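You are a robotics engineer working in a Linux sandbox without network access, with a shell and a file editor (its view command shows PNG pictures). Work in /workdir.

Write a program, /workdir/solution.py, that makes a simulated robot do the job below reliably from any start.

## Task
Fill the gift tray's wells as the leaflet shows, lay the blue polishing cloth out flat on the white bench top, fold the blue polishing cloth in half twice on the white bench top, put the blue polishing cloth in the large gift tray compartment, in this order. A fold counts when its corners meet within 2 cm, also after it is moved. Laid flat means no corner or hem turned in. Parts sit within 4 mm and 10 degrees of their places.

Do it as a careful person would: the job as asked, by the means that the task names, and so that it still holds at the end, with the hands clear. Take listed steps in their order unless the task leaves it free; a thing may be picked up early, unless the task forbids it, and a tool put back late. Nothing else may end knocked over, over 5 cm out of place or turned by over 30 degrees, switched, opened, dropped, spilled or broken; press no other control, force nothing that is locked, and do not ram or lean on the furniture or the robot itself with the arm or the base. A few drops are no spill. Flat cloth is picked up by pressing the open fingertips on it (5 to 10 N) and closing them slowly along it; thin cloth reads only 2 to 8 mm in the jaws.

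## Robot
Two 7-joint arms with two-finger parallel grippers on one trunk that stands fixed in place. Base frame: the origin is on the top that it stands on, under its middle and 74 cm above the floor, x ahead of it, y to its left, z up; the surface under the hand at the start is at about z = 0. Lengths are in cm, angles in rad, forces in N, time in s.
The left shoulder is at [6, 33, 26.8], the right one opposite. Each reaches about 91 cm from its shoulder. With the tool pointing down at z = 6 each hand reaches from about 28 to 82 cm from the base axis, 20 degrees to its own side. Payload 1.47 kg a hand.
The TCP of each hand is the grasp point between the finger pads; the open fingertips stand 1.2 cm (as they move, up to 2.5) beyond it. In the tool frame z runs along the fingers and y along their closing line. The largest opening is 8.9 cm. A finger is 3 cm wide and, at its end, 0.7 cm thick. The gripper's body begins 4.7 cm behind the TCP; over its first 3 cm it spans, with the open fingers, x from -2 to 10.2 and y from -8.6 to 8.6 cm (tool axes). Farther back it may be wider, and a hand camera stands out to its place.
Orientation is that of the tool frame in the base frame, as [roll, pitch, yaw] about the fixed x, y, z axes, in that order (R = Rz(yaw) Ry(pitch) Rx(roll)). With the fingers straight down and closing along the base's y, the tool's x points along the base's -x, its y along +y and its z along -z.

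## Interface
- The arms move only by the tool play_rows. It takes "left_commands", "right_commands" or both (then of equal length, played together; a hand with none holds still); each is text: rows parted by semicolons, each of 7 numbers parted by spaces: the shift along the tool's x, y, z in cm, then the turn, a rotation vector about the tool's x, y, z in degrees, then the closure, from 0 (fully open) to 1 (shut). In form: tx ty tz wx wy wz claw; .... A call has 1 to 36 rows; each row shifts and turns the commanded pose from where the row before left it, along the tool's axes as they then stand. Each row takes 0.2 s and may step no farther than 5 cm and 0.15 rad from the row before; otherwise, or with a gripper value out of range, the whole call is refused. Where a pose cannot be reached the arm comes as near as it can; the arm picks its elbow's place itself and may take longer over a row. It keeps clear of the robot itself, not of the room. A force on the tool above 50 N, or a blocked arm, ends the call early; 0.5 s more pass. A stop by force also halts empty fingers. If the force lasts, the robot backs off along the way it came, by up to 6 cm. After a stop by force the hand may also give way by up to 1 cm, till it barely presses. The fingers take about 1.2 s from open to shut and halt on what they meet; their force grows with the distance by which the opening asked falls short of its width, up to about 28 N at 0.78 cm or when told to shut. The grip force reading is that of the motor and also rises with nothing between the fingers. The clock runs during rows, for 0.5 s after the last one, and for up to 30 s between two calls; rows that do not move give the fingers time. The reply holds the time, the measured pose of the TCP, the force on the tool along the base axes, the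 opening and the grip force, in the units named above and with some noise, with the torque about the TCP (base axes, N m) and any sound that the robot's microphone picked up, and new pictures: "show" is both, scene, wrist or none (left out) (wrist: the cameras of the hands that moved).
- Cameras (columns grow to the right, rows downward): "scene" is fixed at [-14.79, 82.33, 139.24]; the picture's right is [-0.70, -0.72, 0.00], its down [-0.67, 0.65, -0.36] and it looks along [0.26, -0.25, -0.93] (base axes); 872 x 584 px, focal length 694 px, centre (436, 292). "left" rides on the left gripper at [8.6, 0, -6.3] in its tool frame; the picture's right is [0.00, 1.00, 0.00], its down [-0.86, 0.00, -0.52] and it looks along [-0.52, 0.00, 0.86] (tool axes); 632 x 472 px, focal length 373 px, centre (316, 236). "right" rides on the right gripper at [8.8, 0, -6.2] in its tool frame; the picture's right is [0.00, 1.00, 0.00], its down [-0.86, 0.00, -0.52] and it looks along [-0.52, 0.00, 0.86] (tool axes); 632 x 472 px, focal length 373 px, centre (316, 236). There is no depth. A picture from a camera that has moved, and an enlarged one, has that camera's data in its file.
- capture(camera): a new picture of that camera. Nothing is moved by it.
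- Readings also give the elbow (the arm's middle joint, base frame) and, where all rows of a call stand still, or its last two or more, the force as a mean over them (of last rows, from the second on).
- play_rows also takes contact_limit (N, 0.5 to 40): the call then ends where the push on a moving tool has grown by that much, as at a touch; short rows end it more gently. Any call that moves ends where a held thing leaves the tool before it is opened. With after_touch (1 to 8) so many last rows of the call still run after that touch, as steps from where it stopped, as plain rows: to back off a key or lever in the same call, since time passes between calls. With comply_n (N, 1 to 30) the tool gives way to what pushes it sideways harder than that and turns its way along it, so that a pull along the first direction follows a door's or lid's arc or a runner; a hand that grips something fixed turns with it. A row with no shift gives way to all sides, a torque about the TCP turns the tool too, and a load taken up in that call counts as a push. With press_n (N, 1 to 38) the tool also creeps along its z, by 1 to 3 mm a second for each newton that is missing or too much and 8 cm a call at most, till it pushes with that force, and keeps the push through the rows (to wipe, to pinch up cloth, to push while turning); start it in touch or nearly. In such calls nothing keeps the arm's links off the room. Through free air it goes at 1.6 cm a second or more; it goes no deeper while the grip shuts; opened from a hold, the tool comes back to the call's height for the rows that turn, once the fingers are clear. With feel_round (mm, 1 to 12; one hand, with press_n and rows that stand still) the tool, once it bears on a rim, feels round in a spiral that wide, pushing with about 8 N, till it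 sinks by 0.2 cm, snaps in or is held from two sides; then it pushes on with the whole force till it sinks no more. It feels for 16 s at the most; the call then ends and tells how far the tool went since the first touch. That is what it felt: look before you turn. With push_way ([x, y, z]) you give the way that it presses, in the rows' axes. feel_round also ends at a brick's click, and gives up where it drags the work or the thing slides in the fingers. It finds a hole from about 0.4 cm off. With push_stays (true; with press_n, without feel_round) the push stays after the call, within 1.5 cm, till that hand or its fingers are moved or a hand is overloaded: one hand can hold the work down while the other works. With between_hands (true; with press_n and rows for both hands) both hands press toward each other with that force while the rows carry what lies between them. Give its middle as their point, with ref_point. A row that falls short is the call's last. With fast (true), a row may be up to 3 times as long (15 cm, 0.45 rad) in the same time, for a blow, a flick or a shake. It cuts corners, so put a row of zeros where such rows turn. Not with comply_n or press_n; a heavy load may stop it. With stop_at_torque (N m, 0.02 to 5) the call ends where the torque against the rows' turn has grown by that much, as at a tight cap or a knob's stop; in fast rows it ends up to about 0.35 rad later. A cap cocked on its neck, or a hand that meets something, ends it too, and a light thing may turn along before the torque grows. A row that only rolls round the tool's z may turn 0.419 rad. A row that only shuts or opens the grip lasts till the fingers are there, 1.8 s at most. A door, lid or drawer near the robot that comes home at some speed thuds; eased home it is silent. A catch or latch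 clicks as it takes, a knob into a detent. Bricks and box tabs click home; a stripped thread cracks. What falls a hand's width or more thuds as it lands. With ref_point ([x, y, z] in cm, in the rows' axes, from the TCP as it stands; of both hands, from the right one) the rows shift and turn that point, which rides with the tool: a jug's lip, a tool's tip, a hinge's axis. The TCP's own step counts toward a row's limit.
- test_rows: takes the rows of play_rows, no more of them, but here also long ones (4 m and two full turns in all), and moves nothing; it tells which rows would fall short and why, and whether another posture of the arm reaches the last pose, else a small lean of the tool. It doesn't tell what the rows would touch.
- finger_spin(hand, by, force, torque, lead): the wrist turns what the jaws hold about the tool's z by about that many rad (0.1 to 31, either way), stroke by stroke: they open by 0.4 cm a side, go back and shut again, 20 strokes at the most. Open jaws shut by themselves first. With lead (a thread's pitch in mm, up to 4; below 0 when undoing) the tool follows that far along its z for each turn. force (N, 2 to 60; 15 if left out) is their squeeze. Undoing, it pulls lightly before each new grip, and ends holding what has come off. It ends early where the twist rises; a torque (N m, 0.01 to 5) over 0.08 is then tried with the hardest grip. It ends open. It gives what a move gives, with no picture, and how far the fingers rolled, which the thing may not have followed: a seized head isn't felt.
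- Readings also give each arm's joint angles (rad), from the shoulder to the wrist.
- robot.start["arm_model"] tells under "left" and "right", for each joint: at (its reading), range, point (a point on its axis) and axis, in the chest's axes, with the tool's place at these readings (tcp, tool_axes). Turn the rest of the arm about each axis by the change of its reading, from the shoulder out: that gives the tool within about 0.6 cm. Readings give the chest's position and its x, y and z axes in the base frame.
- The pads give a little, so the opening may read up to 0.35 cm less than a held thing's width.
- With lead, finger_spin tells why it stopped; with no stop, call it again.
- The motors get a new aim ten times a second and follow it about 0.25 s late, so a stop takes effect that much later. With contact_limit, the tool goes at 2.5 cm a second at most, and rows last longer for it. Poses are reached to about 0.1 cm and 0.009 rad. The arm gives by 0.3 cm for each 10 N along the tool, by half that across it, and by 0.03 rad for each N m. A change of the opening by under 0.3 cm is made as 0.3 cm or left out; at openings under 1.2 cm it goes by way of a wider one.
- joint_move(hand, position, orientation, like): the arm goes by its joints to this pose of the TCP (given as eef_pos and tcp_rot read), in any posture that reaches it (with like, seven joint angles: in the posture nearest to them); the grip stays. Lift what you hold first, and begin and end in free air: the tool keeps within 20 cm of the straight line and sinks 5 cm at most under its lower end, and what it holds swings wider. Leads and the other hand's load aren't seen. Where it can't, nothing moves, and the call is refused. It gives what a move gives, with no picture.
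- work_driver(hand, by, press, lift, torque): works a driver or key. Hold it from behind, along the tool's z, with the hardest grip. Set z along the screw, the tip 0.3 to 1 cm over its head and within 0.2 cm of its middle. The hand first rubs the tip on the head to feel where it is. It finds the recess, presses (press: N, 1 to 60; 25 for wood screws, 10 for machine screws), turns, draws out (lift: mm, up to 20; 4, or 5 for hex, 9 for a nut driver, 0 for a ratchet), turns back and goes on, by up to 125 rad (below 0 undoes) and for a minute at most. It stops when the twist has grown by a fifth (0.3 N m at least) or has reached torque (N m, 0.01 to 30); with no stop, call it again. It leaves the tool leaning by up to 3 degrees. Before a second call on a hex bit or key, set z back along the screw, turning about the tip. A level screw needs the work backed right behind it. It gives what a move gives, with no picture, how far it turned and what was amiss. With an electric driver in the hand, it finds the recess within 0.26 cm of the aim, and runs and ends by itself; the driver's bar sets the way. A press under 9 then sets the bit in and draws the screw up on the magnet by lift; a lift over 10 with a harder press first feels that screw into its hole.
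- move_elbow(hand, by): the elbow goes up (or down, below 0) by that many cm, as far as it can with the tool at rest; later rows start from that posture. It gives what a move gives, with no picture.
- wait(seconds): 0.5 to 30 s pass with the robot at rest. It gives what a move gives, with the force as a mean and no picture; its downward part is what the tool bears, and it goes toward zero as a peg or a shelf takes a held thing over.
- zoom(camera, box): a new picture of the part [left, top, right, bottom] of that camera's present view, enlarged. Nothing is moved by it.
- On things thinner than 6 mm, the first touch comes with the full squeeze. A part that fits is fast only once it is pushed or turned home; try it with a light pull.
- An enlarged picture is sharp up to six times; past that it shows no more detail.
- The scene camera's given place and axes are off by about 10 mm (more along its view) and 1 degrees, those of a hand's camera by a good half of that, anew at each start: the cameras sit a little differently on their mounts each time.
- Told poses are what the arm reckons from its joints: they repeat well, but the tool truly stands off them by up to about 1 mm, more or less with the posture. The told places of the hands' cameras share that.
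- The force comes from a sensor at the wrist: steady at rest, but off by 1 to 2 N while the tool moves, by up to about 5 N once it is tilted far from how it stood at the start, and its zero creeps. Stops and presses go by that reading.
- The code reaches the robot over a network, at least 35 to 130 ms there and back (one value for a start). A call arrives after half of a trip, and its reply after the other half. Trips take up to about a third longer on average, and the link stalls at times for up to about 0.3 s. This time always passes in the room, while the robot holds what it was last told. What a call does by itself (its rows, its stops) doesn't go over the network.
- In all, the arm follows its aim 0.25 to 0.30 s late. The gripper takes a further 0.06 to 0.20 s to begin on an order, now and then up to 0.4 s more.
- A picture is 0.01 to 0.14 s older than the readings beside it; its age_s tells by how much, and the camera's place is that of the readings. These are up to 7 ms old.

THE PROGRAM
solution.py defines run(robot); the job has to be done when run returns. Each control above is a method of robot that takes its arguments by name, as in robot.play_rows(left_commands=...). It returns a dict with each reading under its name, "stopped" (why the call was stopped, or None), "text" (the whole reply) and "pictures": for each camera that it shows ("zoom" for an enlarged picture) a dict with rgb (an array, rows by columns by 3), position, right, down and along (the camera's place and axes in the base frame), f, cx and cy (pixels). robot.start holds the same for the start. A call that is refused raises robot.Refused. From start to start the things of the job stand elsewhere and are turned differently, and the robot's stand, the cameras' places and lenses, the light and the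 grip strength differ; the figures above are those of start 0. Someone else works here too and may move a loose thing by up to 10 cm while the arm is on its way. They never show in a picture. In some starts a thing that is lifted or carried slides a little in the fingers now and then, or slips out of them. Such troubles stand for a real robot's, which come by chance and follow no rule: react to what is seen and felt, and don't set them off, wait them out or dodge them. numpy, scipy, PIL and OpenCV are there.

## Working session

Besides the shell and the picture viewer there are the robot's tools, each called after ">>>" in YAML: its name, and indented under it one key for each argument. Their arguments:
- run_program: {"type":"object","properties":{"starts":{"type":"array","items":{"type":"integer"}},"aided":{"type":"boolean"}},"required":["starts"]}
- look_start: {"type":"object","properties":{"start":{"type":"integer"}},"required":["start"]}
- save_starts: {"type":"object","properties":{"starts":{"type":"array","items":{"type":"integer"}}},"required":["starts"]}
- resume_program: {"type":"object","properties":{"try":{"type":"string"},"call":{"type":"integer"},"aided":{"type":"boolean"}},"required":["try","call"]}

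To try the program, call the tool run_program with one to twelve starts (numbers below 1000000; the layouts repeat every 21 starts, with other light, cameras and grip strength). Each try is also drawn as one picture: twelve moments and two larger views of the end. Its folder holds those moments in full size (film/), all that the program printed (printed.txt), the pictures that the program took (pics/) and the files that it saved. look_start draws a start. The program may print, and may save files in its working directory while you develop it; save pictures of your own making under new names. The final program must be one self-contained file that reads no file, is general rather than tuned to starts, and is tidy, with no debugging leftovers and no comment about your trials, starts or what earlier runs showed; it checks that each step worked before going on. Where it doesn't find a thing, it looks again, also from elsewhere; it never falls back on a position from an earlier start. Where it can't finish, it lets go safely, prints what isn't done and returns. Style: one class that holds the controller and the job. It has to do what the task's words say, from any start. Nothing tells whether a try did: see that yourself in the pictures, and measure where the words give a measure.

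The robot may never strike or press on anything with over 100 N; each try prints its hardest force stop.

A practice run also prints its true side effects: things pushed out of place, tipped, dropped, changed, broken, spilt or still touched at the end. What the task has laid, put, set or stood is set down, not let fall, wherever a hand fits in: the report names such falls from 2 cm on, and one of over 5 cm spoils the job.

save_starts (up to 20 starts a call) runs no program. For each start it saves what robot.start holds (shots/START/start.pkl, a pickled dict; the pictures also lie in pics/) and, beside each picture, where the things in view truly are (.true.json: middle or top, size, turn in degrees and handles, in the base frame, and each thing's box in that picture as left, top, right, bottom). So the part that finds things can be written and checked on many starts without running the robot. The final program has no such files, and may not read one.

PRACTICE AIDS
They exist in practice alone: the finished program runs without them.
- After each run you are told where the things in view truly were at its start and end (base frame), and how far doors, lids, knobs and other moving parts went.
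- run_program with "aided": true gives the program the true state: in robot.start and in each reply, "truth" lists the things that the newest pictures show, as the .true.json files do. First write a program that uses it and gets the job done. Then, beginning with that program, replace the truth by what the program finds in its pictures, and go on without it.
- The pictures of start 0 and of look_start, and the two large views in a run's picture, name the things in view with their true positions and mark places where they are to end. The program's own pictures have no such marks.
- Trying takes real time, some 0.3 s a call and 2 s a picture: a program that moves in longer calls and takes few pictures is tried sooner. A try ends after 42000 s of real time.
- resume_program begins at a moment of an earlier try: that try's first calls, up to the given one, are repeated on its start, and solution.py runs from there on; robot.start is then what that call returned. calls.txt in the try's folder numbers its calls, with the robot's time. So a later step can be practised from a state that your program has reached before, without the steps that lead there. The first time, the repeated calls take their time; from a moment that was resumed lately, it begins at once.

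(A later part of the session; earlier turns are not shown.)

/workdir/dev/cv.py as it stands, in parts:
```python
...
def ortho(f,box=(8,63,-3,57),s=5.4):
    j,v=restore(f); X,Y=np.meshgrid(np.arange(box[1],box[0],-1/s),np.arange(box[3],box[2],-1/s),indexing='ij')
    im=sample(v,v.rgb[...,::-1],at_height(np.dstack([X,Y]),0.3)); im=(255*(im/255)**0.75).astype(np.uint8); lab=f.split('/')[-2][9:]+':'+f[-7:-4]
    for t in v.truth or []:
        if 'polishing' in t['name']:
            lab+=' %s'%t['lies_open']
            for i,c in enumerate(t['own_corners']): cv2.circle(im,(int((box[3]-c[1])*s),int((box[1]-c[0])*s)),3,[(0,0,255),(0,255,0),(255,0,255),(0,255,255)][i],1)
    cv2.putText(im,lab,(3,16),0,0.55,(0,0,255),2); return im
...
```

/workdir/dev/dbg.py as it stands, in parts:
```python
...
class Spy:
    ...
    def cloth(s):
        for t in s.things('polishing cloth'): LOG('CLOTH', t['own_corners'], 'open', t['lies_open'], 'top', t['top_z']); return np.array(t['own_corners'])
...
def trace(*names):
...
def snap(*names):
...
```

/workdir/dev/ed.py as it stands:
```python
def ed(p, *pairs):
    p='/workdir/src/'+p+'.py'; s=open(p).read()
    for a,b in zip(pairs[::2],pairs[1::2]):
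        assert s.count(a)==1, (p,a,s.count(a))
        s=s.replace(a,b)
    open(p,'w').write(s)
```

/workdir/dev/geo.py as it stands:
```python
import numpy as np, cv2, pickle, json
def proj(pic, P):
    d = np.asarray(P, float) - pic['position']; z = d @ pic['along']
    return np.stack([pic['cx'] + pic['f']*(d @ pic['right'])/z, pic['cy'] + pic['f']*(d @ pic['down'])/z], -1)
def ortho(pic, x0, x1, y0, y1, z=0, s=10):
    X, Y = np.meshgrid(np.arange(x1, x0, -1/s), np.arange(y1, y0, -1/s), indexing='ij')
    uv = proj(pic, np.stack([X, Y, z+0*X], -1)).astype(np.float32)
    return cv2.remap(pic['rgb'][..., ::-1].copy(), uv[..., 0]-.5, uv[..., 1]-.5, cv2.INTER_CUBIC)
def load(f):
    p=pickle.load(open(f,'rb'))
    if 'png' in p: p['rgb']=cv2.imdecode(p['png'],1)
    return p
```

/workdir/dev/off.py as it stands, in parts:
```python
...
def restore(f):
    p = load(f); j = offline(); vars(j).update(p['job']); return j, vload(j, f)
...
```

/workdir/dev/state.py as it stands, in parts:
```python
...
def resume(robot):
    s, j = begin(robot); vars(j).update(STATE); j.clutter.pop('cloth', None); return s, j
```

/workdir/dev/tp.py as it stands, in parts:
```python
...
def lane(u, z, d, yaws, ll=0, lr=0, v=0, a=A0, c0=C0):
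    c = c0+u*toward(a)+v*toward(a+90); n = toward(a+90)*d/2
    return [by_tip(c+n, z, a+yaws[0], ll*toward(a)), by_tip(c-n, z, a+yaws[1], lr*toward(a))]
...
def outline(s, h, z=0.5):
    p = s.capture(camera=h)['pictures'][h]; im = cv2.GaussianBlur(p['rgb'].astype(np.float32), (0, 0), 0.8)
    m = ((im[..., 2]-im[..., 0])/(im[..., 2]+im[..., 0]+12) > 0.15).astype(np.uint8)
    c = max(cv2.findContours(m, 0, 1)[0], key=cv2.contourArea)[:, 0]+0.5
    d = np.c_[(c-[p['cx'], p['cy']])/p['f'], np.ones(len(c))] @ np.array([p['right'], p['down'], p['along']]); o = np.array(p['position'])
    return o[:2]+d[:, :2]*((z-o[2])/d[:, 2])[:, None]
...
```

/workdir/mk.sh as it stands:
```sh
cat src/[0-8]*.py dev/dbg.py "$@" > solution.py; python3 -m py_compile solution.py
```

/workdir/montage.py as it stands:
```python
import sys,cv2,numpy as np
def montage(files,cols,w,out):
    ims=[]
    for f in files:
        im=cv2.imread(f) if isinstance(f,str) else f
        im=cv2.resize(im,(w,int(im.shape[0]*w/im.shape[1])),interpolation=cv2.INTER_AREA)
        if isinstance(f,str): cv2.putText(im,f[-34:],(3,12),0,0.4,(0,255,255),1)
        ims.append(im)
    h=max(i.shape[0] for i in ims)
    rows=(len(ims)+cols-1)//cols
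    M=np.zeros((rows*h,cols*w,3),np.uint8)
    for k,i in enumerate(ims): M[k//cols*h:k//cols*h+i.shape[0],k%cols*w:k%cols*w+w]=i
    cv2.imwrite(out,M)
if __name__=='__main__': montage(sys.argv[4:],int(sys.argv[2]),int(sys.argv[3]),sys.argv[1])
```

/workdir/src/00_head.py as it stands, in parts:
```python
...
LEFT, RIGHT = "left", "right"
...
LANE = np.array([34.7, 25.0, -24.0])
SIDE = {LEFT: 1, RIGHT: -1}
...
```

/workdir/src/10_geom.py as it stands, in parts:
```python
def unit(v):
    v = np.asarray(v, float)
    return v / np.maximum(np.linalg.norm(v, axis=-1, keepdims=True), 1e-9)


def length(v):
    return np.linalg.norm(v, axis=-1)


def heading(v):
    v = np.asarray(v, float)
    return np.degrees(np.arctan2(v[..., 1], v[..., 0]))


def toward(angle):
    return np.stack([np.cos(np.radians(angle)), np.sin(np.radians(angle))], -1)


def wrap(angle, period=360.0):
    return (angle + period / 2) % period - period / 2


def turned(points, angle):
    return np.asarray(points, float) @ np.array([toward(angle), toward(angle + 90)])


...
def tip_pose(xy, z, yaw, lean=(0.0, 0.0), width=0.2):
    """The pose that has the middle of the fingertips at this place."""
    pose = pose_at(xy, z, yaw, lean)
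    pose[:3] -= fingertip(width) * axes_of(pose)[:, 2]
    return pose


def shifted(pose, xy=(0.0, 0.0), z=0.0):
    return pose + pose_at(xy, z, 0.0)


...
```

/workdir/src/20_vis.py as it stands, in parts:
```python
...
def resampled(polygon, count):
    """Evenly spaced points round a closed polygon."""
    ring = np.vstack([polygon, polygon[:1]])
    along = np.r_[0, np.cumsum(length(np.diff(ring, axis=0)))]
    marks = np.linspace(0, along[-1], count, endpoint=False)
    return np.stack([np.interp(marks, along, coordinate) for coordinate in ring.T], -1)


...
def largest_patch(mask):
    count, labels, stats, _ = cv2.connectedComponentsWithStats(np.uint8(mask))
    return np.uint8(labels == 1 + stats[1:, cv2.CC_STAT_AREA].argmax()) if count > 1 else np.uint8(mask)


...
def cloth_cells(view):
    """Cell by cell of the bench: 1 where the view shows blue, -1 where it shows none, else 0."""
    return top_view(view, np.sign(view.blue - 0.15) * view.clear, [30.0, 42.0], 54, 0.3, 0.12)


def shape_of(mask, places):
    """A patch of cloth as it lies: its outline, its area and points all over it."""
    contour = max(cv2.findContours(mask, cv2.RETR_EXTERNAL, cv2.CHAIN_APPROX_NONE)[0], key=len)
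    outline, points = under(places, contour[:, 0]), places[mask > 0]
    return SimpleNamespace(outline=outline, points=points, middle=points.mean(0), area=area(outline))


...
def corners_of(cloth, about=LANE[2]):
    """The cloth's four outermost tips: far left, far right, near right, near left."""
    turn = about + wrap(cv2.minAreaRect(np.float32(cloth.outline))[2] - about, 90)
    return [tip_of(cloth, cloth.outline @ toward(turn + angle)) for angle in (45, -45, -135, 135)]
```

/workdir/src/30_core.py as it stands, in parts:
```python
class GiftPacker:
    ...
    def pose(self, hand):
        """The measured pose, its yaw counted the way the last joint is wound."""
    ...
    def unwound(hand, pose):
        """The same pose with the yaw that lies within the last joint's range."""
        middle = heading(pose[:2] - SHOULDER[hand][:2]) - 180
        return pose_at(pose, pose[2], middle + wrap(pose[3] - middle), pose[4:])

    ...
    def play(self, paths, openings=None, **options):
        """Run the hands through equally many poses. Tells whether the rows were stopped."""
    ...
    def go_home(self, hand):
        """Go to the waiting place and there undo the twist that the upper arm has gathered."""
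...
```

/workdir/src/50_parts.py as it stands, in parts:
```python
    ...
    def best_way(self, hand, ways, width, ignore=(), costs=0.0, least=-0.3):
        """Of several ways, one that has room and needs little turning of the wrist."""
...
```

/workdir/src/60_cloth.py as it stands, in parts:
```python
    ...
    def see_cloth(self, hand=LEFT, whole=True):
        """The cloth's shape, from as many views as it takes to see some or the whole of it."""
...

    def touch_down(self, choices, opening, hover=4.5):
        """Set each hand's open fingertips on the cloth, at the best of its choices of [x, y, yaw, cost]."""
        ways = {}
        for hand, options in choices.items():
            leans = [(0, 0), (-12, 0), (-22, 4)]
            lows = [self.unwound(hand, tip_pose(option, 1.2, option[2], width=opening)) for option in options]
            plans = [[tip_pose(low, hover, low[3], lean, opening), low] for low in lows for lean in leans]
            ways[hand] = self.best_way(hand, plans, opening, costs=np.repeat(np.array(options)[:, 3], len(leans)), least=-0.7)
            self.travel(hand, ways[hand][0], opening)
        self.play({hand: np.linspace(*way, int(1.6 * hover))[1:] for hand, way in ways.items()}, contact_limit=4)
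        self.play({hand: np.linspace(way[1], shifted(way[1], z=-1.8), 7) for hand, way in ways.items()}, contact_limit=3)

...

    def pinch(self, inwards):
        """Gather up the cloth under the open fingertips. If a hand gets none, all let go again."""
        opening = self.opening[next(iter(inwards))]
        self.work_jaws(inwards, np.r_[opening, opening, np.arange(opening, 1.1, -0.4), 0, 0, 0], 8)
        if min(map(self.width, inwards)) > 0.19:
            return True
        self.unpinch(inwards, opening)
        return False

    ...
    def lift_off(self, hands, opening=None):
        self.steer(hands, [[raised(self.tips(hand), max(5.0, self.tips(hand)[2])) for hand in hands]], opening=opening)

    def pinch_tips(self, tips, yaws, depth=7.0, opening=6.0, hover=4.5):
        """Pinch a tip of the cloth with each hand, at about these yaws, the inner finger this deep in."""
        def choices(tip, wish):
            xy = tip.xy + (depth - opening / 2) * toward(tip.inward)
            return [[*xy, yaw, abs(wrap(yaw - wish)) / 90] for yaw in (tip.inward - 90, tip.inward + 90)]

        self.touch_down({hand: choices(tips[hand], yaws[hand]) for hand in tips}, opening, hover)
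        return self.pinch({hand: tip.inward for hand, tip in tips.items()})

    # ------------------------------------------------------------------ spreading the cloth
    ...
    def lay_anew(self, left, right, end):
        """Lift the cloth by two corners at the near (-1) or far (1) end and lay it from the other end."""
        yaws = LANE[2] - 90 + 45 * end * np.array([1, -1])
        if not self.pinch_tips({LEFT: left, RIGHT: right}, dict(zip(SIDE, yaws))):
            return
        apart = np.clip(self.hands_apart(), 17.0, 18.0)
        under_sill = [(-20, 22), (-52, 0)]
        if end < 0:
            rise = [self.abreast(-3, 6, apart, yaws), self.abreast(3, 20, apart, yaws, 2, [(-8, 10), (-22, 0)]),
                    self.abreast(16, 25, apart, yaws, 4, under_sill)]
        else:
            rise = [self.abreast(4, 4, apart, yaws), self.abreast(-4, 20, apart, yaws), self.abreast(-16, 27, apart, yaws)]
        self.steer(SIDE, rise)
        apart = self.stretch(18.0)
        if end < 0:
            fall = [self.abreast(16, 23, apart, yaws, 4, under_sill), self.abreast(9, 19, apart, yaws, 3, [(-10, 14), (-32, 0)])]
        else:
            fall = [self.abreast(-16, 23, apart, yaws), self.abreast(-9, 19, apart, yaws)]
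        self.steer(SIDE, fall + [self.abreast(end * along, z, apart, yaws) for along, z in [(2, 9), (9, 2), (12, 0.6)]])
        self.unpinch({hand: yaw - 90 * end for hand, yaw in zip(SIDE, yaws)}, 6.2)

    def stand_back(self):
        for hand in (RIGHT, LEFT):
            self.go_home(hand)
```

```bash
cd /workdir && cat dev/tp.py; echo ------; cat dev/e17.py; echo ------; cat dev/e22.py; echo -----; cat dev/e25.py; echo ----; cat dev/off.py dev/fake.py dev/cv.py dev/cr.py dev/ed.py l.sh
```

```text
def pinch(j, h, p, w=4.0, f=7, rows=None):
    j.travel(h, raised(p, 7), opening=w)
    j.move(h, raised(p, 3.6), step=2)
    j.play({h: j.steps([j.pose(h), raised(p, 1.8)], 0.3)}, contact_limit=3)
    j.grip(h, 0, rows or int(w/0.4), press_n=f)
    return j.width(h) > 0.05
P = lambda *a: np.array((list(a)+[0, 0])[:6], float)
def both(j, *W, step=2.5):
    m = mboth(j, [[j.pose(LEFT), j.pose(RIGHT)], *W]); LOG('margin', round(m, 1))
    if m < -0.7: raise RuntimeError('margin')
    j.move_both(*W, step=step)
def pair(x, y, z, d, a=-20, yl=-100, yr=-100, ll=0, lr=0):
    c = np.array([x, y]); n = toward(a+90)*d/2
    return [P(*(c+n), z, yl, *(ll*toward(a))), P(*(c-n), z, yr, *(lr*toward(a)))]
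A0 = -21.0; C0 = np.array([34.0, 25.0])
def by_tip(xy, z, yaw, lean=(0, 0)):
    p = pose_at(xy, z, yaw, lean); p[:3] -= fingertip(0.2)*axes_of(p)[:, 2]; return p
def lane(u, z, d, yaws, ll=0, lr=0, v=0, a=A0, c0=C0):
    c = c0+u*toward(a)+v*toward(a+90); n = toward(a+90)*d/2
    return [by_tip(c+n, z, a+yaws[0], ll*toward(a)), by_tip(c-n, z, a+yaws[1], lr*toward(a))]
def unpinch(j, ways, w=4.6, down=True):
    if down: j.play({h: np.linspace(j.pose(h), raised(j.pose(h), 2.0), 5)[1:] for h in ways}, contact_limit=3)
    W = np.r_[0, 0, 0, np.linspace(0, w, 5)[1:], w]
    j.play({h: j.pose(h)-np.outer(np.r_[0, W[:-1]]/2, P(*toward(a), 0, 0)) for h, a in ways.items()}, W, press_n=4)
def pinch2(j, spots, w=4.6, tab=1.1, f=8):
    todo = dict(spots)
    for attempt in range(3):
        at = {h: P(*(np.array(c[:2])+(tab+w/2)*toward(a)), 3.4, yaw) for h, (c, a, yaw) in todo.items()}
        for h, p in at.items():
            if not attempt: j.travel(h, raised(p, 3.6), opening=w)
        j.play({h: np.array([p]*2) for h, p in at.items()}, w)
        j.play({h: j.steps([raised(p, 3.4), raised(p, 1.6)], 0.3) for h, p in at.items()}, contact_limit=3)
        W = np.r_[w, w, np.linspace(w, 1.2, int((w-1.2)/0.4)+1), 0, 0, 0]
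        j.play({h: j.pose(h)+np.outer((w-np.r_[w, W[:-1]])/2, P(*toward(spots[h][1]), 0, 0)) for h in at}, W, press_n=f)
        todo = {h: v for h, v in todo.items() if j.width(h) < 0.14}
        if not todo: return True
        LOG('MISS', list(todo))
        unpinch(j, {h: v[1] for h, v in todo.items()}, w, False); w += 0.4
        for h in todo: j.move(h, raised(j.pose(h), 3.6))
    return False
def look(s, j):
    j.travel(RIGHT, P(27, -4, 24, -120))
    j.travel(LEFT, P(34, 42, 36, -90, 0, -18), opening=8.9); s.capture(camera=LEFT); return s.cloth()
def fold_path(c, a, half=14.1, inset=2.6, d=None, top=7.0):
    u = half-inset; d = d or 2*u-0.4
    L = lambda uu, z, k, ll=0, lr=0: lane(uu, z, d, (-45-90*k, -135+90*k), ll, lr, 0, a, np.array(c))
    return [L(u, 0.3, 0), L(u-1.5, 2.2, 0, -12, -15), L(u-6, top-1.5, 0.1, -18, -18), L(0, top, 0.4), L(-u+5, top-2, 0.8), L(-u, 2.5, 1), L(-u, 0.8, 1)]
def mboth(j, W):
    W = np.array(W); return j.margin({LEFT: W[:, 0], RIGHT: W[:, 1]})
def ik(h, p, q3):
    az = np.radians(heading(p[:2]-SHOULDER[h][:2]))*JOINT_SENSE[h][0]
    def res(q):
        o, f = link_frames(h, q); return np.r_[o[7]-p[:3], 20*(f[7]-axes_of(p)).ravel(), 20*(q[2]-q3)]
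    q7 = -JOINT_SENSE[h][0]*np.radians(p[3]-heading(p[:2]-SHOULDER[h][:2])+180)
    return least_squares(res, [az-q3, 0, q3, 2, 0, 1, q7]).x
def put(j, h, p, q3):
    j.now[h+'_joint angles'] = ik(h, p, q3); j.now[h+'_eef_pos'] = p[:3]; j.now[h+'_tcp_rot'] = Rotation.from_matrix(axes_of(p)).as_euler('xyz')
def reset(j, h, p, q3):
    j.now.update(j.robot.joint_move(hand=h, position=p[:3].tolist(), orientation=Rotation.from_matrix(axes_of(p)).as_euler('xyz').tolist(), like=ik(h, p, q3).tolist()))
def fold_away(c, a, half=14.2, inset=2.7, top=7.0):
    u = half-inset; d = 2*u-0.4
    L = lambda uu, z, k, ll=0, lr=0: lane(uu, z, d, (-135+90*k, -45-90*k), ll, lr, 0, a, np.array(c))
    return [L(-u, 0.3, 0), L(-u+1.5, 2.2, 0), L(-u+6, top-1.5, 0.1), L(0, top, 0.4, -8, 0), L(u-5, top-2, 0.8, -12, -10), L(u, 2.2, 1, -8, -8), L(u, 0.8, 1)]
def bite(j, spots, w=4.4, f=8):
    at = {h: P(*(np.array(c[:2])+(b-w/2)*toward(a)), 4.0, yaw) for h, (c, a, yaw, b) in spots.items()}
    for h, p in at.items(): j.travel(h, p, opening=w)
    j.play({h: j.steps([raised(p, 3.7), raised(p, 1.6)], 0.3) for h, p in at.items()}, contact_limit=3)
    W = np.r_[w, w, np.linspace(w, 1.2, int((w-1.2)/0.4)+1), 0, 0, 0]
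    j.play({h: j.pose(h)+np.outer((w-np.r_[w, W[:-1]])/2, P(*toward(spots[h][1]), 0, 0)) for h in at}, W, press_n=f)
def rel(s, j, idx, dirs):
    C = s.cloth()
    for h in idx:
        p = j.pose(h); LOG('   REL', h, np.round(turned(C[idx[h], :2]-p[:2], -dirs[h]), 1), round(C[idx[h], 2]-(p[2]-2.5), 1), 'w', j.width(h))
    return C
def fold1(s, j, C):
    c = C[:, :2].mean(0); a = heading(C[0]+C[1]-C[2]-C[3]); LOG(c, a)
    spots = {LEFT: [C[3], a-45, a-135, 2.7], RIGHT: [C[2], a+45, a-45, 2.7]}; todo = dict(spots)
    for k in range(4):
        bite(j, todo, 3.8+0.5*k)
        todo = {h: v for h, v in todo.items() if j.width(h) < 0.1}
        if not todo: break
        for h, v in todo.items():
            LOG('MISS', h); v[3] += 0.5; j.move(h, raised(j.pose(h), 4.5)); s.capture(camera=h); v[0] = s.cloth()[3 if h == LEFT else 2]
    A = {h: j.pose(h) for h in SHOULDER}
    B = {LEFT: C[0, :2]+(spots[LEFT][3]-0.2)*toward(a-135), RIGHT: C[1, :2]+(spots[RIGHT][3]-0.2)*toward(a+135)}
    W = [[by_tip(A[h][:2]+t*(B[h]-A[h][:2]), z, A[h][3]+k*sg, l*toward(a)) for h, sg, l in ((LEFT, 90, ll), (RIGHT, -90, lr))]
         for t, z, k, ll, lr in [(0.06, 2.2, 0, 0, 0), (0.26, 6, 0.1, 0, 0), (0.5, 7.5, 0.4, -8, 0), (0.78, 5, 0.8, -12, -10), (1, 2.2, 1, -8, -8), (1, 1.3, 1, -3, -3)]]
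    both(j, *W, step=1.8); s.capture(camera=LEFT); s.capture(camera=RIGHT); s.cloth()
    out = {LEFT: a+45, RIGHT: a-45}
    k = np.linspace(0, 1, 7)
    j.play({h: j.pose(h)+np.outer(k*2.2, P(*toward(b), 0, 0)) for h, b in out.items()}, np.minimum(k*5, 3)); s.capture(camera=LEFT); s.capture(camera=RIGHT); s.cloth()
    j.move_both([j.pose(h)+P(-1, 0, 3, 0, -12, 0) for h in SHOULDER])
def fold2_path(A, B, a):
    n = toward(a-90); x = np.array([1., 0])
    return [by_tip(A[:2]+t*(B-A[:2]), z, A[3], l*n+lx*x) for t, z, l, lx in [(0, 0.2, 0, 0), (0.05, 2.0, 0, -13), (0.26, 6.5, 10, -20), (0.5, 8, 22, -10), (0.78, 6, 30, 0), (1, 3.0, 35, 0), (1, 2.0, 35, 0)]]
def outline(s, h, z=0.5):
    p = s.capture(camera=h)['pictures'][h]; im = cv2.GaussianBlur(p['rgb'].astype(np.float32), (0, 0), 0.8)
    m = ((im[..., 2]-im[..., 0])/(im[..., 2]+im[..., 0]+12) > 0.15).astype(np.uint8)
    c = max(cv2.findContours(m, 0, 1)[0], key=cv2.contourArea)[:, 0]+0.5
    d = np.c_[(c-[p['cx'], p['cy']])/p['f'], np.ones(len(c))] @ np.array([p['right'], p['down'], p['along']]); o = np.array(p['position'])
    return o[:2]+d[:, :2]*((z-o[2])/d[:, 2])[:, None]
def rect(s, h, a):
    o = outline(s, h); r = cv2.minAreaRect(o.astype(np.float32)); a += wrap(r[2]-a, 90); size = np.ptp(turned(o, -a), axis=0); LOG('RECT', r[0], a, size); return np.array(r[0]), a, size
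def jaw_pose(inner, z, out, yaw, w, drop, most=8.0):
    t = min(most, np.degrees(drop/(w+0.7))); p = P(*inner, z, yaw, *(t*toward(out)))
    p[:3] += w/2*np.r_[np.cos(np.radians(t))*toward(out), -np.sin(np.radians(t))]-fingertip(w)*axes_of(p)[:, 2]
    return p
def scoop(j, spots, w, drop, f=6):
    J = lambda h, ww, z=0: jaw_pose(np.array(spots[h][0][:2])+spots[h][3]*toward(spots[h][1]), drop+z, spots[h][1]+180, spots[h][2], ww, drop)
    for h in spots: j.travel(h, J(h, w, 1.8), opening=w)
    j.play({h: j.steps([J(h, w, 1.5), J(h, w, -0.4)], 0.25) for h in spots}, contact_limit=3)
    j.play({h: np.array([j.pose(h)]*3) for h in spots}, press_n=f)
    W = np.r_[w, w, np.linspace(w, 1.2, int((w-1.2)/0.4)+1), 0, 0, 0]
    j.play({h: np.array([J(h, v, j.pose(h)[2]-J(h, w)[2]) for v in np.r_[w, w, W[:-2]]]) for h in spots}, W, press_n=f)
def tipw(xy, z, yaw, lean, w):
    p = pose_at(xy, z, yaw, lean); A = axes_of(p); p[:3] -= fingertip(w)*A[:, 2]; p[2] += 1.5*abs(A[2, 0]); return p
def slide(j, W, w, f=4):
    j.travel(LEFT, W[0]+P(0, 0, 2.5, 0), opening=w)
    j.play({LEFT: j.steps([W[0]+P(0, 0, 2, 0), W[0]-P(0, 0, 0.5, 0)], 0.25)}, contact_limit=3)
    dz = j.pose(LEFT)[2]-W[0][2]; m = j.margin({LEFT: np.array(W)}); LOG('margin', m, 'dz', dz)
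    if m < -0.7: raise RuntimeError('margin')
    j.play({LEFT: j.steps([W[0], W[0], W[0], *W], 2.0, 5)+P(0, 0, dz, 0)}, press_n=f)
    j.move(LEFT, j.pose(LEFT)+P(0, 0, 3, 0))
def test(j, h, W):
    poses = np.vstack([j.pose(h), j.steps([j.pose(h), *W], 8, 25)]); axes = axes_of(poses)
    t = np.c_[np.einsum("nij,ni->nj", axes[:-1], np.diff(poses[:, :3], axis=0)), Rotation.from_matrix(axes[:-1].transpose(0, 2, 1) @ axes[1:]).as_rotvec(degrees=True), np.zeros(len(poses)-1)]
    j.robot.test_rows(**{h+'_commands': ';'.join(' '.join(f'{v:.3f}' for v in r) for r in t)})
------
def run(robot):
    s, j = begin(robot); C = s.cloth()[:, :2]; j.travel(RIGHT, P(27, -4, 24, -120)); reset(j, RIGHT, P(27, -4, 24, -120), -0.2)
    a = heading(C[1]-C[3]); pl = C[3]+3.0*toward(a); pr = C[1]-5*toward(a)
    L = P(*pl, 3.4, a-90); R = P(*pr, 3.4, a-90)
    j.travel(LEFT, raised(L, 6), opening=1.5); j.travel(RIGHT, raised(R, 3.6), opening=1.5)
    both(j, [L, R])
    j.play({LEFT: j.steps([L, raised(L, 1.8)], 0.3), RIGHT: j.steps([R, raised(R, 1.8)], 0.3)}, contact_limit=3)
    L, R = j.pose(LEFT), j.pose(RIGHT); b = A0-45
    L2 = P(*(C0-17.3*toward(b)), L[2], b-90); R2 = P(*(C0+15.3*toward(b)), R[2], b-90)
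    k = np.r_[0, 0, 0, np.linspace(0, 1, 10)]
    j.play({LEFT: L+np.outer(k, L2-L), RIGHT: R+np.outer(k, R2-R)}, press_n=3.5)
    both(j, [raised(j.pose(h), 5) for h in SHOULDER])
    look(s, j)
------
def run(robot):
    s, j = begin(robot); s.capture(camera=LEFT); C = s.cloth()[:, :2]
    a = heading(C[0]+C[3]-C[1]-C[2])-90
    j.travel(LEFT, P(34, 46, 30, -120))
    o = toward(a-45); p = P(*(C[2]-2.5*o), 3.5, a-135)
    j.travel(RIGHT, p+P(0, 0, 0.8, 0), opening=0); j.move(RIGHT, p, p+P(*(2.5*o), -0.1, 0), step=0.7); s.capture(camera=RIGHT); s.cloth()
    j.play({RIGHT: j.steps([j.pose(RIGHT), raised(j.pose(RIGHT), 2.2)], 0.3)}, contact_limit=6); j.rest(1.0); s.capture(camera=RIGHT); s.cloth()
    j.move(RIGHT, j.pose(RIGHT)+P(-1, 0, 3, 0, -12, 0)); s.capture(camera=RIGHT); s.cloth()
    j.travel(RIGHT, P(30, -30, 24, -150))
    e = (C[0]+C[3])/2-5.5*toward(a); g = (C[1]+C[2])/2-5.5*toward(a)
    bite(j, {LEFT: (e, a-90, a-180, 3.6)}, 5.2); s.capture(camera=LEFT); s.cloth()
    W = fold2_path(j.pose(LEFT), g+3.2*toward(a+90), a)
    m = j.margin({LEFT: np.array(W)}); LOG('margin', m)
    if m < -0.7: return
    j.move(LEFT, *W[:4], step=1.8); s.capture(camera=LEFT); s.cloth()
    j.move(LEFT, *W[4:], step=1.8); s.capture(camera=LEFT); s.cloth()
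    k = np.linspace(0, 1, 7)
    j.play({LEFT: j.pose(LEFT)+np.outer(k, P(*(3*toward(a-90)), 0.6, 0))}, np.minimum(k*5, 3)); s.capture(camera=LEFT); s.cloth()
    j.move(LEFT, j.pose(LEFT)+P(*(2*toward(a-90)), 3, 0)); s.capture(camera=LEFT)
    j.travel(LEFT, P(34, 42, 36, -90, 0, -18), opening=8.9); s.capture(camera=LEFT); s.cloth()
-----
def run(robot):
    s, j = begin(robot); c, a, size = rect(s, LEFT, -20)
    tray = j.tray = np.array([14.2, 76, 1.0]); j.leaflet = np.array([42.5, 76, -3])
    T = lambda x, y, yaw, l=0, w=5: tipw((x, y), 0.3, yaw, (0, l), w)
    slide(j, [T(*c, a-90), T(35, 35, -150), T(26, 47.5, -180)], 5)
    j.travel(LEFT, P(26, 48, 20, -90, 0, 10), opening=8.9); c, a, size = rect(s, LEFT, 0); s.cloth()
    slide(j, [T(*c, a-90, 25), T(-8+size[0]/2, 47.5, -90, 25)], 5)
    j.travel(LEFT, P(-3, 50, 20, -90, 0, 20), opening=8.9); c, a, size = rect(s, LEFT, 0); s.cloth(); s.capture(camera='scene')
    G = lambda x, z, l: by_tip((x, c[1]), z, -90, (-l, 0))
    W = [G(-12, 8, 60), G(-12, 1.5, 78), G(-5.0, 0.2, 78)]
    test(j, LEFT, W)
    j.move(LEFT, *W[:2], opening=5); s.capture(camera=LEFT); j.play({LEFT: j.steps([j.pose(LEFT), W[2]], 1)}, contact_limit=4); s.capture(camera=LEFT)
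    j.grip(LEFT, 0); s.capture(camera=LEFT); s.cloth()
    j.move(LEFT, G(-3.5, 6, 55), by_tip((-1, 51), 14, -90, (-20, 10)), P(0, 62, 21, -90), step=2.5); s.capture(camera=LEFT); s.cloth()
    c = tray[:2]+turned([-6.25, 0], tray[2]); yaw = tray[2]-90; o = toward(tray[2]+180)
    j.move(LEFT, P(*(c-6*o), 20, yaw), by_tip(c-7*o, 12, yaw), step=3); s.capture(camera=LEFT); s.cloth()
    j.move(LEFT, by_tip(c-2.5*o, 9, yaw, 15*o), by_tip(c+1.5*o, 5, yaw, 32*o), by_tip(c+3.6*o, 1.6, yaw, 45*o), step=1.5); s.capture(camera=LEFT); s.cloth()
    p = j.pose(LEFT); A = axes_of(p); p1 = p+P(*(0.9*A[:, 1]), 0); p2 = p1+P(*(3.5*o), 1.5, 0)
    j.play({LEFT: np.array([p, (p+p1)/2, p1, p1, *j.steps([p1, p2, p2+P(*o, 4, 0)], 1)])}, 1.8); s.capture(camera=LEFT); s.cloth()
    j.move(LEFT, P(*c, 22, yaw), opening=8.9); s.capture(camera=LEFT); s.cloth()
----
import glob, pickle, sys
src=''.join(open(f).read() for f in sorted(glob.glob('/workdir/src/[0-8]*.py')))
exec(compile(src,'src','exec'))
np.set_printoptions(precision=2, suppress=True, linewidth=200)
P = lambda *a: np.array((list(a)+[0, 0])[:6], float)
def offline(n=1):
    return GiftPacker(SimpleNamespace(start=pickle.load(open(f'/workdir/shots/{n}/start.pkl','rb'))))
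sys.path[:0]=['/workdir/dev','/workdir']
from geo import load
from montage import montage
def vload(j, f):
    p = load(f); j.now.update(p['st']); v = j.view_of(p['cam'], p); v.truth = p['truth']; v.rgb = p['rgb']; v.file = f; v.p = p; return v
KIND = {'brooch mount':'brooch','polish phial':'phial','pill pot':'pot','thimble':'thimble','napkin ring':'ring'}
def restore(f):
    p = load(f); j = offline(); vars(j).update(p['job']); return j, vload(j, f)
def why(j, v, kind, floor=0.0):
    for px in outlines(v, *part_colour(v, kind), convex=not PARTS[kind].cap):
        flat = to_level(v, px, 2.2+floor); f = robust_fit(lambda x: part_errors(v, PARTS[kind], px, x, floor), flat.mean(0))
        print(v.file[-8:], kind, px.mean(0), f.x, 'area %.2f' % (area(flat)/PARTS[kind].width**2), stands_out(v, kind, px), 'err', np.percentile(abs(f.fun), [50, 75]), 'room %.1f' % j.room_distance(np.linspace([*flat.mean(0), 2.2+floor], v.origin, 30)).min())
def show(v, kind, c, floor=0.0, size=110):
    q0 = np.round(to_pixels(v, np.r_[c, floor+2.0])); k = 330/size
    im = cv2.resize(cv2.getRectSubPix(v.rgb[..., ::-1].copy(), (size, size), tuple(q0-.5)), None, fx=k, fy=k, interpolation=cv2.INTER_CUBIC); im = (255*(im/255.)**0.7).astype(np.uint8)
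    for px in outlines(v, *part_colour(v, kind), convex=not PARTS[kind].cap):
        for q in px: cv2.circle(im, tuple(((q-q0+size/2)*k).astype(int)), 1, (0, 255, 0))
    for z, r in PARTS[kind].profile:
        for q in to_pixels(v, at_height(c+r*toward(np.arange(0, 360, 8.)), floor+z)): cv2.circle(im, tuple(((q-q0+size/2)*k).astype(int)), 0, (255, 255, 0))
    return im
class Fake:
    """kinematic stand-in"""
    def __init__(s,j): s.j=j
def fake(j):
    import time
    t=[time.time()]
    def play(paths,openings=None,**o):
        m=j.margins({h:np.array(p) for h,p in paths.items()}).min()
        for h,p in paths.items():
            p=np.array(p); st=np.vstack([j.pose(h),p]); A=axes_of(st)
            assert length(np.diff(st[:,:3],axis=0)).max()<5 and Rotation.from_matrix(A[:-1].transpose(0,2,1)@A[1:]).magnitude().max()<0.15
            if openings is not None: j.opening[h]=np.ravel(openings)[-1]; j.now[h+'_width']=max(0.3,j.opening[h])
            p[-1,2]=max(p[-1,2],2.5*-axes_of(p[-1])[2,2])
            j.now[h+'_joint angles']=sweep(h,j.now[h+'_joint angles'],p,1,[]).joints; j.now[h+'_eef_pos']=p[-1,:3]; j.now[h+'_tcp_rot']=Rotation.from_matrix(axes_of(p[-1])).as_euler('xyz')
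        import traceback
        print('%.0fs'%(time.time()-t[0]),'>'.join(x.name for x in traceback.extract_stack()[-5:-1] if x.name not in('<module>','follow','move'))[-40:],'m=%.1f'%m,*[np.round(j.pose(h)).astype(int) for h in paths]); t[0]=time.time(); return False
    j.play=play
import sys
exec(open('/workdir/dev/off.py').read())
def ortho(f,box=(8,63,-3,57),s=5.4):
    j,v=restore(f); X,Y=np.meshgrid(np.arange(box[1],box[0],-1/s),np.arange(box[3],box[2],-1/s),indexing='ij')
    im=sample(v,v.rgb[...,::-1],at_height(np.dstack([X,Y]),0.3)); im=(255*(im/255)**0.75).astype(np.uint8); lab=f.split('/')[-2][9:]+':'+f[-7:-4]
    for t in v.truth or []:
        if 'polishing' in t['name']:
            lab+=' %s'%t['lies_open']
            for i,c in enumerate(t['own_corners']): cv2.circle(im,(int((box[3]-c[1])*s),int((box[1]-c[0])*s)),3,[(0,0,255),(0,255,0),(255,0,255),(0,255,255)][i],1)
    cv2.putText(im,lab,(3,16),0,0.55,(0,0,255),2); return im
def files(run,who='see_cloth'):
    return [f for f in sorted(glob.glob(f"/workdir/runs/{run}*/c*.pkl")) if who in pickle.load(open(f,'rb'))['who']]
if __name__=='__main__':
    F=files(sys.argv[1]); F=eval('F['+(sys.argv[2] if len(sys.argv)>2 else ':')+']'); n=int(sys.argv[3]) if len(sys.argv)>3 else 4
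    montage([ortho(f) for f in F],n,min(324,1400//n),'/workdir/tmp/a.png')
import sys
exec(open('/workdir/dev/off.py').read())
F=sorted(glob.glob(f'/workdir/runs/{sys.argv[1]}*/c*.pkl')); F=eval(sys.argv[2]) if len(sys.argv)>2 else F; n=int(sys.argv[3]) if len(sys.argv)>3 else 4; h=int(sys.argv[4]) if len(sys.argv)>4 else 170
ims=[]
for f in F:
    p=load(f); im=p['rgb'][...,::-1]
    if h and p['cam']!='scene': im=im[max(0,290-int(h*0.8)):290+int(h*0.5),316-h:316+h]
    im=(255*(im/255.)**0.7).astype(np.uint8).copy(); cv2.putText(im,f.split('/')[-2][9:]+':'+f[-7:-4]+p['cam'][0],(3,20),0,0.6,(0,0,255),2); ims.append(im)
montage(ims,n,min(340,1400//n),'/workdir/tmp/a.png')
def ed(p, *pairs):
    p='/workdir/src/'+p+'.py'; s=open(p).read()
    for a,b in zip(pairs[::2],pairs[1::2]):
        assert s.count(a)==1, (p,a,s.count(a))
        s=s.replace(a,b)
    open(p,'w').write(s)
R=$(ls -dt runs/${2:-}*/ | head -1); grep -E "${1:-.}" $R/log.txt | sed -E 's/ z=[^ ]* F=/ F=/; s/M=.* w=/w=/; s/ t=[0-9]+\]/]/; s/[a-z_>]*>([a-z_]+>[a-z_]+>[a-z_]+ )/\1/; /^#/s/([0-9]\.[0-9])[0-9]([] ])/\1\2/g' | tr -s ' ' | cut -c1-170; date
```

```bash
cd /workdir && nproc && cat >> src/20_vis.py <<'EOF'


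def frame_of(cloth, about=LANE[2]):
    """Where the lines of the cloth's four sides meet, in the order of its corners."""
    tips, lines = np.array([tip.xy for tip in corners_of(cloth, about)]), []
    for a, b in zip(tips, np.roll(tips, -1, 0)):
        side = cloth.outline[length(cloth.outline - np.linspace(a, b, 25)[3:-3, None]).argmin(1)]
        dx, dy, x, y = cv2.fitLine(np.float32(side), cv2.DIST_L1, 0, 0.01, 0.01).ravel()
        lines.append([dy, -dx, dx * y - dy * x])
    meetings = np.cross(lines, np.roll(lines, 1, 0))
    return meetings[:, :2] / (meetings[:, 2:] + 1e-9)
EOF
cat > tmp/q.py <<'EOF'
exec(open('/workdir/dev/off.py').read())
for f in sorted(sum([glob.glob(f'/workdir/runs/{r}*/c*.pkl') for r in sys.argv[1:]],[])):
    p=pickle.load(open(f,'rb'))
    if 'see_cloth' not in p.get('who','') or p['cam']!='left': continue
    j,v=restore(f); cells,places=cloth_cells(v); m=largest_patch(cv2.morphologyEx(np.uint8(cells>0),cv2.MORPH_OPEN,np.ones((3,3))))
    if m.sum()<3000: continue
    c=shape_of(m,places); T=[t for t in v.truth or [] if 'polishing' in t['name']]
    if c.area<650: continue
    F=frame_of(c); tips=np.array([t.xy for t in corners_of(c)])
    print(f[-20:],T and T[0]['lies_open'],'area %.3f'%(c.area/28.4**2),'sides',length(F-np.roll(F,-1,0)),'diag',length(F[:2]-F[2:]),'cut',length(F-tips),'dent %.2f'%length(c.outline-resampled(F,80)[:,None]).min(1).max())
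    if T:
        C=np.array(T[0]['own_corners']); k=length(F[:,None]-C[:,:2]).argmin(1); print('    err',length(F-C[k,:2]),'z',C[k,2],'top',T[0]['top_z'],'lane',turned(F.mean(0)-LANE[:2],-LANE[2]), heading(F[0]+F[1]-F[2]-F[3]))
EOF
python3 tmp/q.py 055 056; python3 - <<'EOF'
import pickle,glob
p=pickle.load(open(sorted(glob.glob('/workdir/runs/056_start2/c*.pkl'))[-1],'rb'))
print([t for t in p['truth'] if 'polishing' in t['name']])
EOF
```

```text
2
/056_start2/c025.pkl 0.93 area 0.979 sides [28.16 27.98 28.92 28.73] diag [39.78 40.67] cut [0.57 1.23 0.74 2.63] dent 2.47
    err [0.55 0.72 0.43 2.58] z [1.3 0.1 0.2 0.4] top 1.9 lane [-2.8  -0.09] -25.538258262567542
/056_start2/c046.pkl 0.97 area 1.020 sides [28.74 28.78 29.07 28.89] diag [40.57 41.08] cut [0.59 0.86 0.67 1.18] dent 1.17
    err [0.74 0.58 0.3  1.33] z [1.2 0.8 0.1 1.1] top 1.3 lane [ 2.69 -1.07] -21.31527260481647
[{'name': 'blue polishing cloth', 'centre': [36.8, 22.8, 0.2], 'corners': [[54.5, 31.0, 1.2], [29.0, 40.6, 1.1], [18.5, 14.6, 0.1], [44.9, 4.8, 0.8]], 'top_z': 1.3, 'own_corners': [[54.5, 31.0, 1.2], [44.9, 4.8, 0.8], [18.5, 14.6, 0.1], [29.0, 40.6, 1.1]], 'lies_open': 0.97}]
```

```bash
cd /workdir && cat > tmp/q2.py <<'EOF'
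import sys
sys.argv=['x']; __name__='x'
exec(open('/workdir/dev/cv.py').read())
montage([ortho('/workdir/runs/056_start2/c025.pkl',(10,58,2,50),12),ortho('/workdir/runs/056_start2/c046.pkl',(10,58,0,48),12)],2,576,'/workdir/tmp/a.png')
EOF
python3 tmp/q2.py
```

```text
(no output)
```

View /workdir/tmp/a.png

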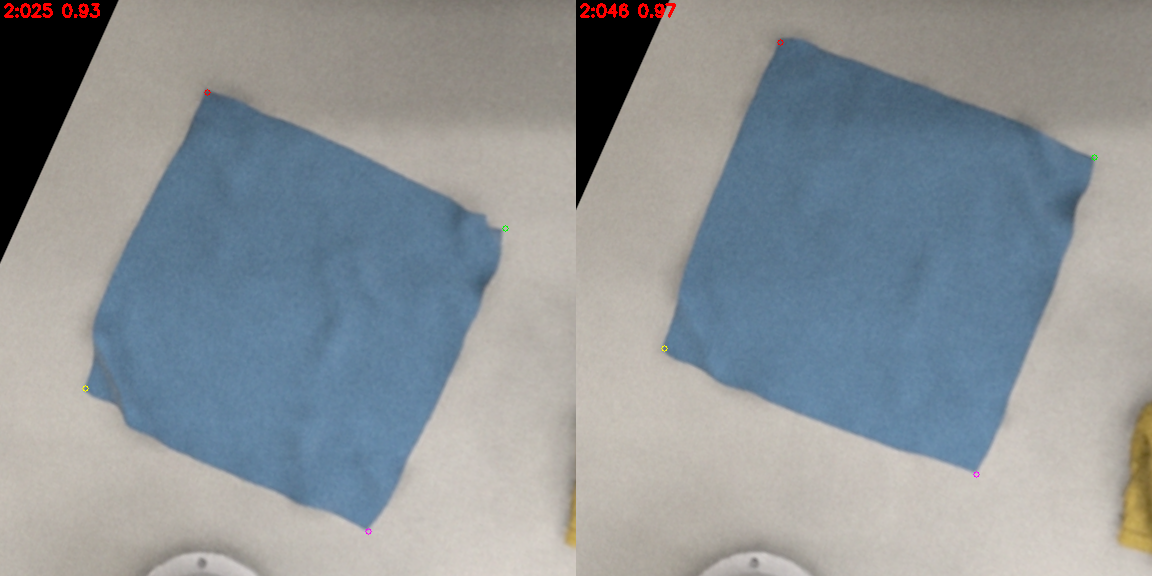

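```bash
cd /workdir && python3 - <<'EOF'
exec(open('dev/ed.py').read())
ed('60_cloth','''    def pinch_tips(self, tips, yaws, depth=7.0, opening=6.0, hover=4.5):
        """Pinch a tip of the cloth with each hand, at about these yaws, the inner finger this deep in."""
        def choices(tip, wish):
            xy = tip.xy + (depth - opening / 2) * toward(tip.inward)
            return [[*xy, yaw, abs(wrap(yaw - wish)) / 90] for yaw in (tip.inward - 90, tip.inward + 90)]

        self.touch_down({hand: choices(tips[hand], yaws[hand]) for hand in tips}, opening, hover)
        return self.pinch({hand: tip.inward for hand, tip in tips.items()})
''','''    def pinch_tips(self, tips, yaws, hover=4.5):
        """Pinch up a loop of cloth behind a tip with each hand. Tells whether all hold one."""
        self.touch_down(tips, yaws, 7.0, 6.0, hover)
        return self.pinch({hand: tip.inward for hand, tip in tips.items()}, 0.19)

    def bite_tips(self, tips, yaws, depth):
        """Take the very edge of the cloth between the fingers, so that it can be turned over."""
        self.touch_down(tips, yaws, depth, depth + 1.3)
        return self.pinch({hand: tip.inward for hand, tip in tips.items()}, 0.1)
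''','''    def touch_down(self, choices, opening, hover=4.5):
        """Set each hand's open fingertips on the cloth, at the best of its choices of [x, y, yaw, cost]."""
        ways = {}
        for hand, options in choices.items():
            leans = [(0, 0), (-12, 0), (-22, 4)]
            lows = [self.unwound(hand, tip_pose(option, 1.2, option[2], width=opening)) for option in options]
            plans = [[tip_pose(low, hover, low[3], lean, opening), low] for low in lows for lean in leans]
            ways[hand] = self.best_way(hand, plans, opening, costs=np.repeat(np.array(options)[:, 3], len(leans)), least=-0.7)
''','''    def touch_down(self, tips, yaws, depth, opening, hover=4.5):
        """Set each hand's fingertips on a tip of the cloth, at about these yaws, the inner finger this deep in."""
        ways = {}
        for hand, tip in tips.items():
            xy = tip.xy + (depth - opening / 2) * toward(tip.inward)
            lows = [self.unwound(hand, tip_pose(xy, 1.2, tip.inward + turn, width=opening)) for turn in (-90, 90)]
            plans = [[tip_pose(xy, hover, low[3], lean, opening), low] for low in lows for lean in [(0, 0), (-12, 0), (-22, 4)]]
            costs = np.array([abs(wrap(low[3] - yaws[hand])) / 60 for _, low in plans])
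            ways[hand] = self.best_way(hand, plans, opening, costs=costs, least=-0.7)
''','''    def pinch(self, inwards):''','''    def pinch(self, inwards, least):''','inwards)) > 0.19:','inwards)) > least:',
'''[(2, 9), (9, 2), (12, 0.6)]''','''[(1, 9), (7, 2), (9.5, 0.6)]''',
'''    def stand_back(self):''','''    def smooth(self, left, right):
        """Press on two opposite corners and draw them apart, to their places in the lane."""
        tips = {LEFT: left, RIGHT: right}
        self.touch_down(tips, dict.fromkeys(SIDE, LANE[2] - 90), 1.8, 0.1)
        askew = wrap(LANE[2] + 45 - heading(left.xy - right.xy), 90)
        way = turned(unit(left.xy - right.xy), askew)
        shares = np.r_[0, 0, 0, np.linspace(0, 1, 10)]
        self.play({hand: [shifted(self.pose(hand), share * (LANE[:2] + SIDE[hand] * 19.0 * way - self.pose(hand)[:2])) for share in shares]
                   for hand in SIDE}, press_n=3.5)
        self.lift_off(SIDE)

    def stand_back(self):''')
EOF
cat > dev/e28.py <<'EOF'
@guarded
def run(robot):
    s, j = resume(robot); trace('stretch', 'pinch'); snap('touch_down', 'lift_off'); j.go_home(LEFT)
    c = corners_of(j.see_cloth()); j.smooth(c[3], c[1]); j.stand_back()
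    c = corners_of(j.see_cloth()); j.smooth(c[0], c[2]); j.stand_back()
    j.see_cloth()
EOF
sh mk.sh dev/state.py dev/e28.py
```

```text
(no output)
```

>>> resume_program:
  try: "056_start2"
  call: 224
  aided: true

```text
start 2: the program ran to its end; ended at 431 s after 36 calls; force stops 0; side effects: none; picture: runs/057_start2/film.png
truly, at the start (base frame, cm): gift tray middle [16.7, 78.7, 1.1], turned -90.0 degrees; napkin ring middle [36.5, 51.2, 1.4], turned -115.0 degrees; thimble middle [41.9, 33.0, 1.4], turned -81.0 degrees; napkin ring middle [31.8, 61.0, 1.4], turned -109.0 degrees; pill pot middle [33.7, 41.7, 1.6], turned -77.0 degrees; polish phial middle [24.8, 63.9, 2.6], turned -66.0 degrees; brooch mount middle [17.0, 93.6, 1.3], turned -89.0 degrees; blue polishing cloth middle [19.5, 44.7, 1.6], its own corners [[13.6, 49.4, 0.1], [9.6, 43.4, 1.0], [29.2, 41.0, 0.1], [22.7, 53.4, 0.1]], 26% lying open; white bench top top [29.6, 19.2, 0.0], turned -90.0 degrees; large gift tray compartment top [10.5, 78.7, 0.4], turned -90.0 degrees; yellow t-shirt middle [19.9, -7.1, 3.2], its own corners (two of the hem, then the upper outer ends) [[12.0, -7.5, 0.1], [19.2, -6.7, 0.1], [24.8, -16.9, 0.1], [14.4, 0.6, 0.1]], the middle of its top edge [28.3, -9.3, 0.5], 20% lying open
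truly, at the end (base frame, cm): gift tray middle [16.7, 78.7, 1.1], turned -90.0 degrees; napkin ring middle [23.3, 72.2, 1.9], turned -145.0 degrees; thimble middle [23.3, 78.7, 1.9], turned -96.0 degrees; napkin ring middle [23.3, 85.1, 1.9], turned -123.0 degrees; pill pot middle [29.4, 85.2, 2.1], turned -123.0 degrees; polish phial middle [29.4, 78.6, 3.1], turned -66.0 degrees; brooch mount middle [29.4, 72.3, 1.8], turned -90.0 degrees; blue polishing cloth middle [32.4, 22.7, 0.2], its own corners [[50.8, 31.5, 1.3], [40.0, 5.3, 0.4], [17.6, 18.3, 0.1], [25.6, 40.2, 1.0]], 89% lying open; white bench top top [29.6, 19.2, 0.0], turned -90.0 degrees; large gift tray compartment top [10.5, 78.7, 0.4], turned -90.0 degrees; yellow t-shirt middle [19.9, -7.1, 3.2], its own corners (two of the hem, then the upper outer ends) [[12.0, -7.5, 0.1], [19.2, -6.7, 0.1], [24.8, -16.9, 0.1], [14.4, 0.6, 0.1]], the middle of its top edge [28.3, -9.3, 0.5], 20% lying open
```

```bash
cd /workdir && sh l.sh 'smooth.* [lr] |CLOTH|!!' && python3 dev/cv.py 057 && cp tmp/a.png tmp/b.png && python3 dev/cr.py 057 'F[1:5]+F[6:10]' 4 && python3 - <<'EOF'
import cv2,numpy as np
a,b=cv2.imread('/workdir/tmp/a.png'),cv2.imread('/workdir/tmp/b.png'); w=max(a.shape[1],b.shape[1])
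cv2.imwrite('/workdir/tmp/a.png',np.vstack([np.pad(x,((0,0),(0,w-x.shape[1]),(0,0))) for x in (b,a)]))
EOF
```

```text
CLOTH [[50.1, 32.6, 1.4], [38.9, 8.0, 0.1], [20.9, 22.0, 0.1], [25.5, 43.0, 0.7]] open 0.89 top 1.9
#7 [13s] smooth>touch_down l [ 25.9 41.2 3.5 -157.9 -0.1 -0.0] F=[-0.2 -0.1 0.6] w=0.0,g=16.9 q3,7=0.2,-0.1
#7 [13s] smooth>touch_down r [ 37.8 10.0 3.6 -158.6 -0.2 -0.1] F=[-0.1 0.1 -0.1] w=0.0,g=16.9 q3,7=0.2,0.7
#8 [18s] smooth>touch_down l [ 26.1 41.3 2.5 -157.9 -0.1 -0.0] F=[-0.3 0. 1.9] w=0.0,g=17.1 q3,7=0.2,-0.1
#8 [18s] smooth>touch_down r [ 37.9 10.0 2.5 -158.6 0.0 0.1] F=[0. 0.1 0.8] w=0.0,g=17.1 q3,7=0.2,0.7
#11 [27s] smooth l [ 27.9 42.7 2.5 -157.8 -0.1 -0.0] F=[-1.1 -1.1 6.1] w=0.0,g=17.1 q3,7=0.2,-0.1
#11 [27s] smooth r [ 41.4 7.2 2.5 -158.6 0.0 -0.0] F=[-0.6 0.9 2.4] w=0.0,g=17.1 q3,7=0.2,0.6
#12 [29s] smooth>lift_off>steer l [ 27.8 42.7 7.5 -157.9 -0.1 -0.0] F=[-0.2 -0.1 0.3] w=0.0,g=17.1 q3,7=0.1,-0.1
#12 [29s] smooth>lift_off>steer r [ 40.9 6.6 7.2 -158.8 -9.7 -12.8] F=[0. 0.2 0. ] w=0.0,g=17.4 q3,7=0.3,0.6
CLOTH [[52.4, 31.7, 1.4], [42.3, 5.1, 0.5], [20.7, 20.3, 0.1], [27.3, 43.2, 1.0]] open 0.95 top 1.7
#23 [46s] smooth>touch_down l [ 50.8 31.0 3.7 -63.1 0.1 0.2 ] F=[-0.2 -0.3 0.6] w=0.0,g=16.9 q3,7=0.1,2.1
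#23 [46s] smooth>touch_down r [ 20.0 20.1 3.6 -72.8 -0.4 -0.2] F=[-0.1 -0.1 0.2] w=0.0,g=17.2 q3,7=0.2,-0.5
#24 [52s] smooth>touch_down l [ 50.7 31. 2.6 -63.1 -0.1 -0.2 ] F=[-0.4 0.3 1.6] w=0.0,g=17.1 q3,7=0.1,2.1
#24 [52s] smooth>touch_down r [ 20.0 20.2 2.5 -72.8 -0.1 0.0] F=[-0.1 -0.1 1.3] w=0.0,g=17.1 q3,7=0.2,-0.5
#27 [68s] smooth l [ 52.3 31.8 2.6 -63.1 -0.1 -0.0] F=[-2.1 -1.2 3.7] w=0.0,g=17.0 q3,7=0.1,2.1
#27 [68s] smooth r [ 17.1 18.2 2.5 -72.9 -0.3 -0.0] F=[1.9 0.9 3.2] w=0.0,g=17.1 q3,7=0.2,-0.4
#28 [71s] smooth>lift_off>steer l [ 52.5 32.0 7.4 -63.0 2. 6.1 ] F=[0.1 0.1 0.6] w=0.0,g=17.0 q3,7=0.1,1.9
#28 [71s] smooth>lift_off>steer r [ 16.9 18.0 7.2 -72.6 0.0 0.1] F=[-0.1 -0.2 0.1] w=0.0,g=16.9 q3,7=0.2,-0.4
CLOTH [[50.8, 31.5, 1.3], [40.0, 5.3, 0.4], [17.6, 18.3, 0.1], [25.6, 40.2, 1.0]] open 0.89 top 1.6
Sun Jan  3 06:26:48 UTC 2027
```

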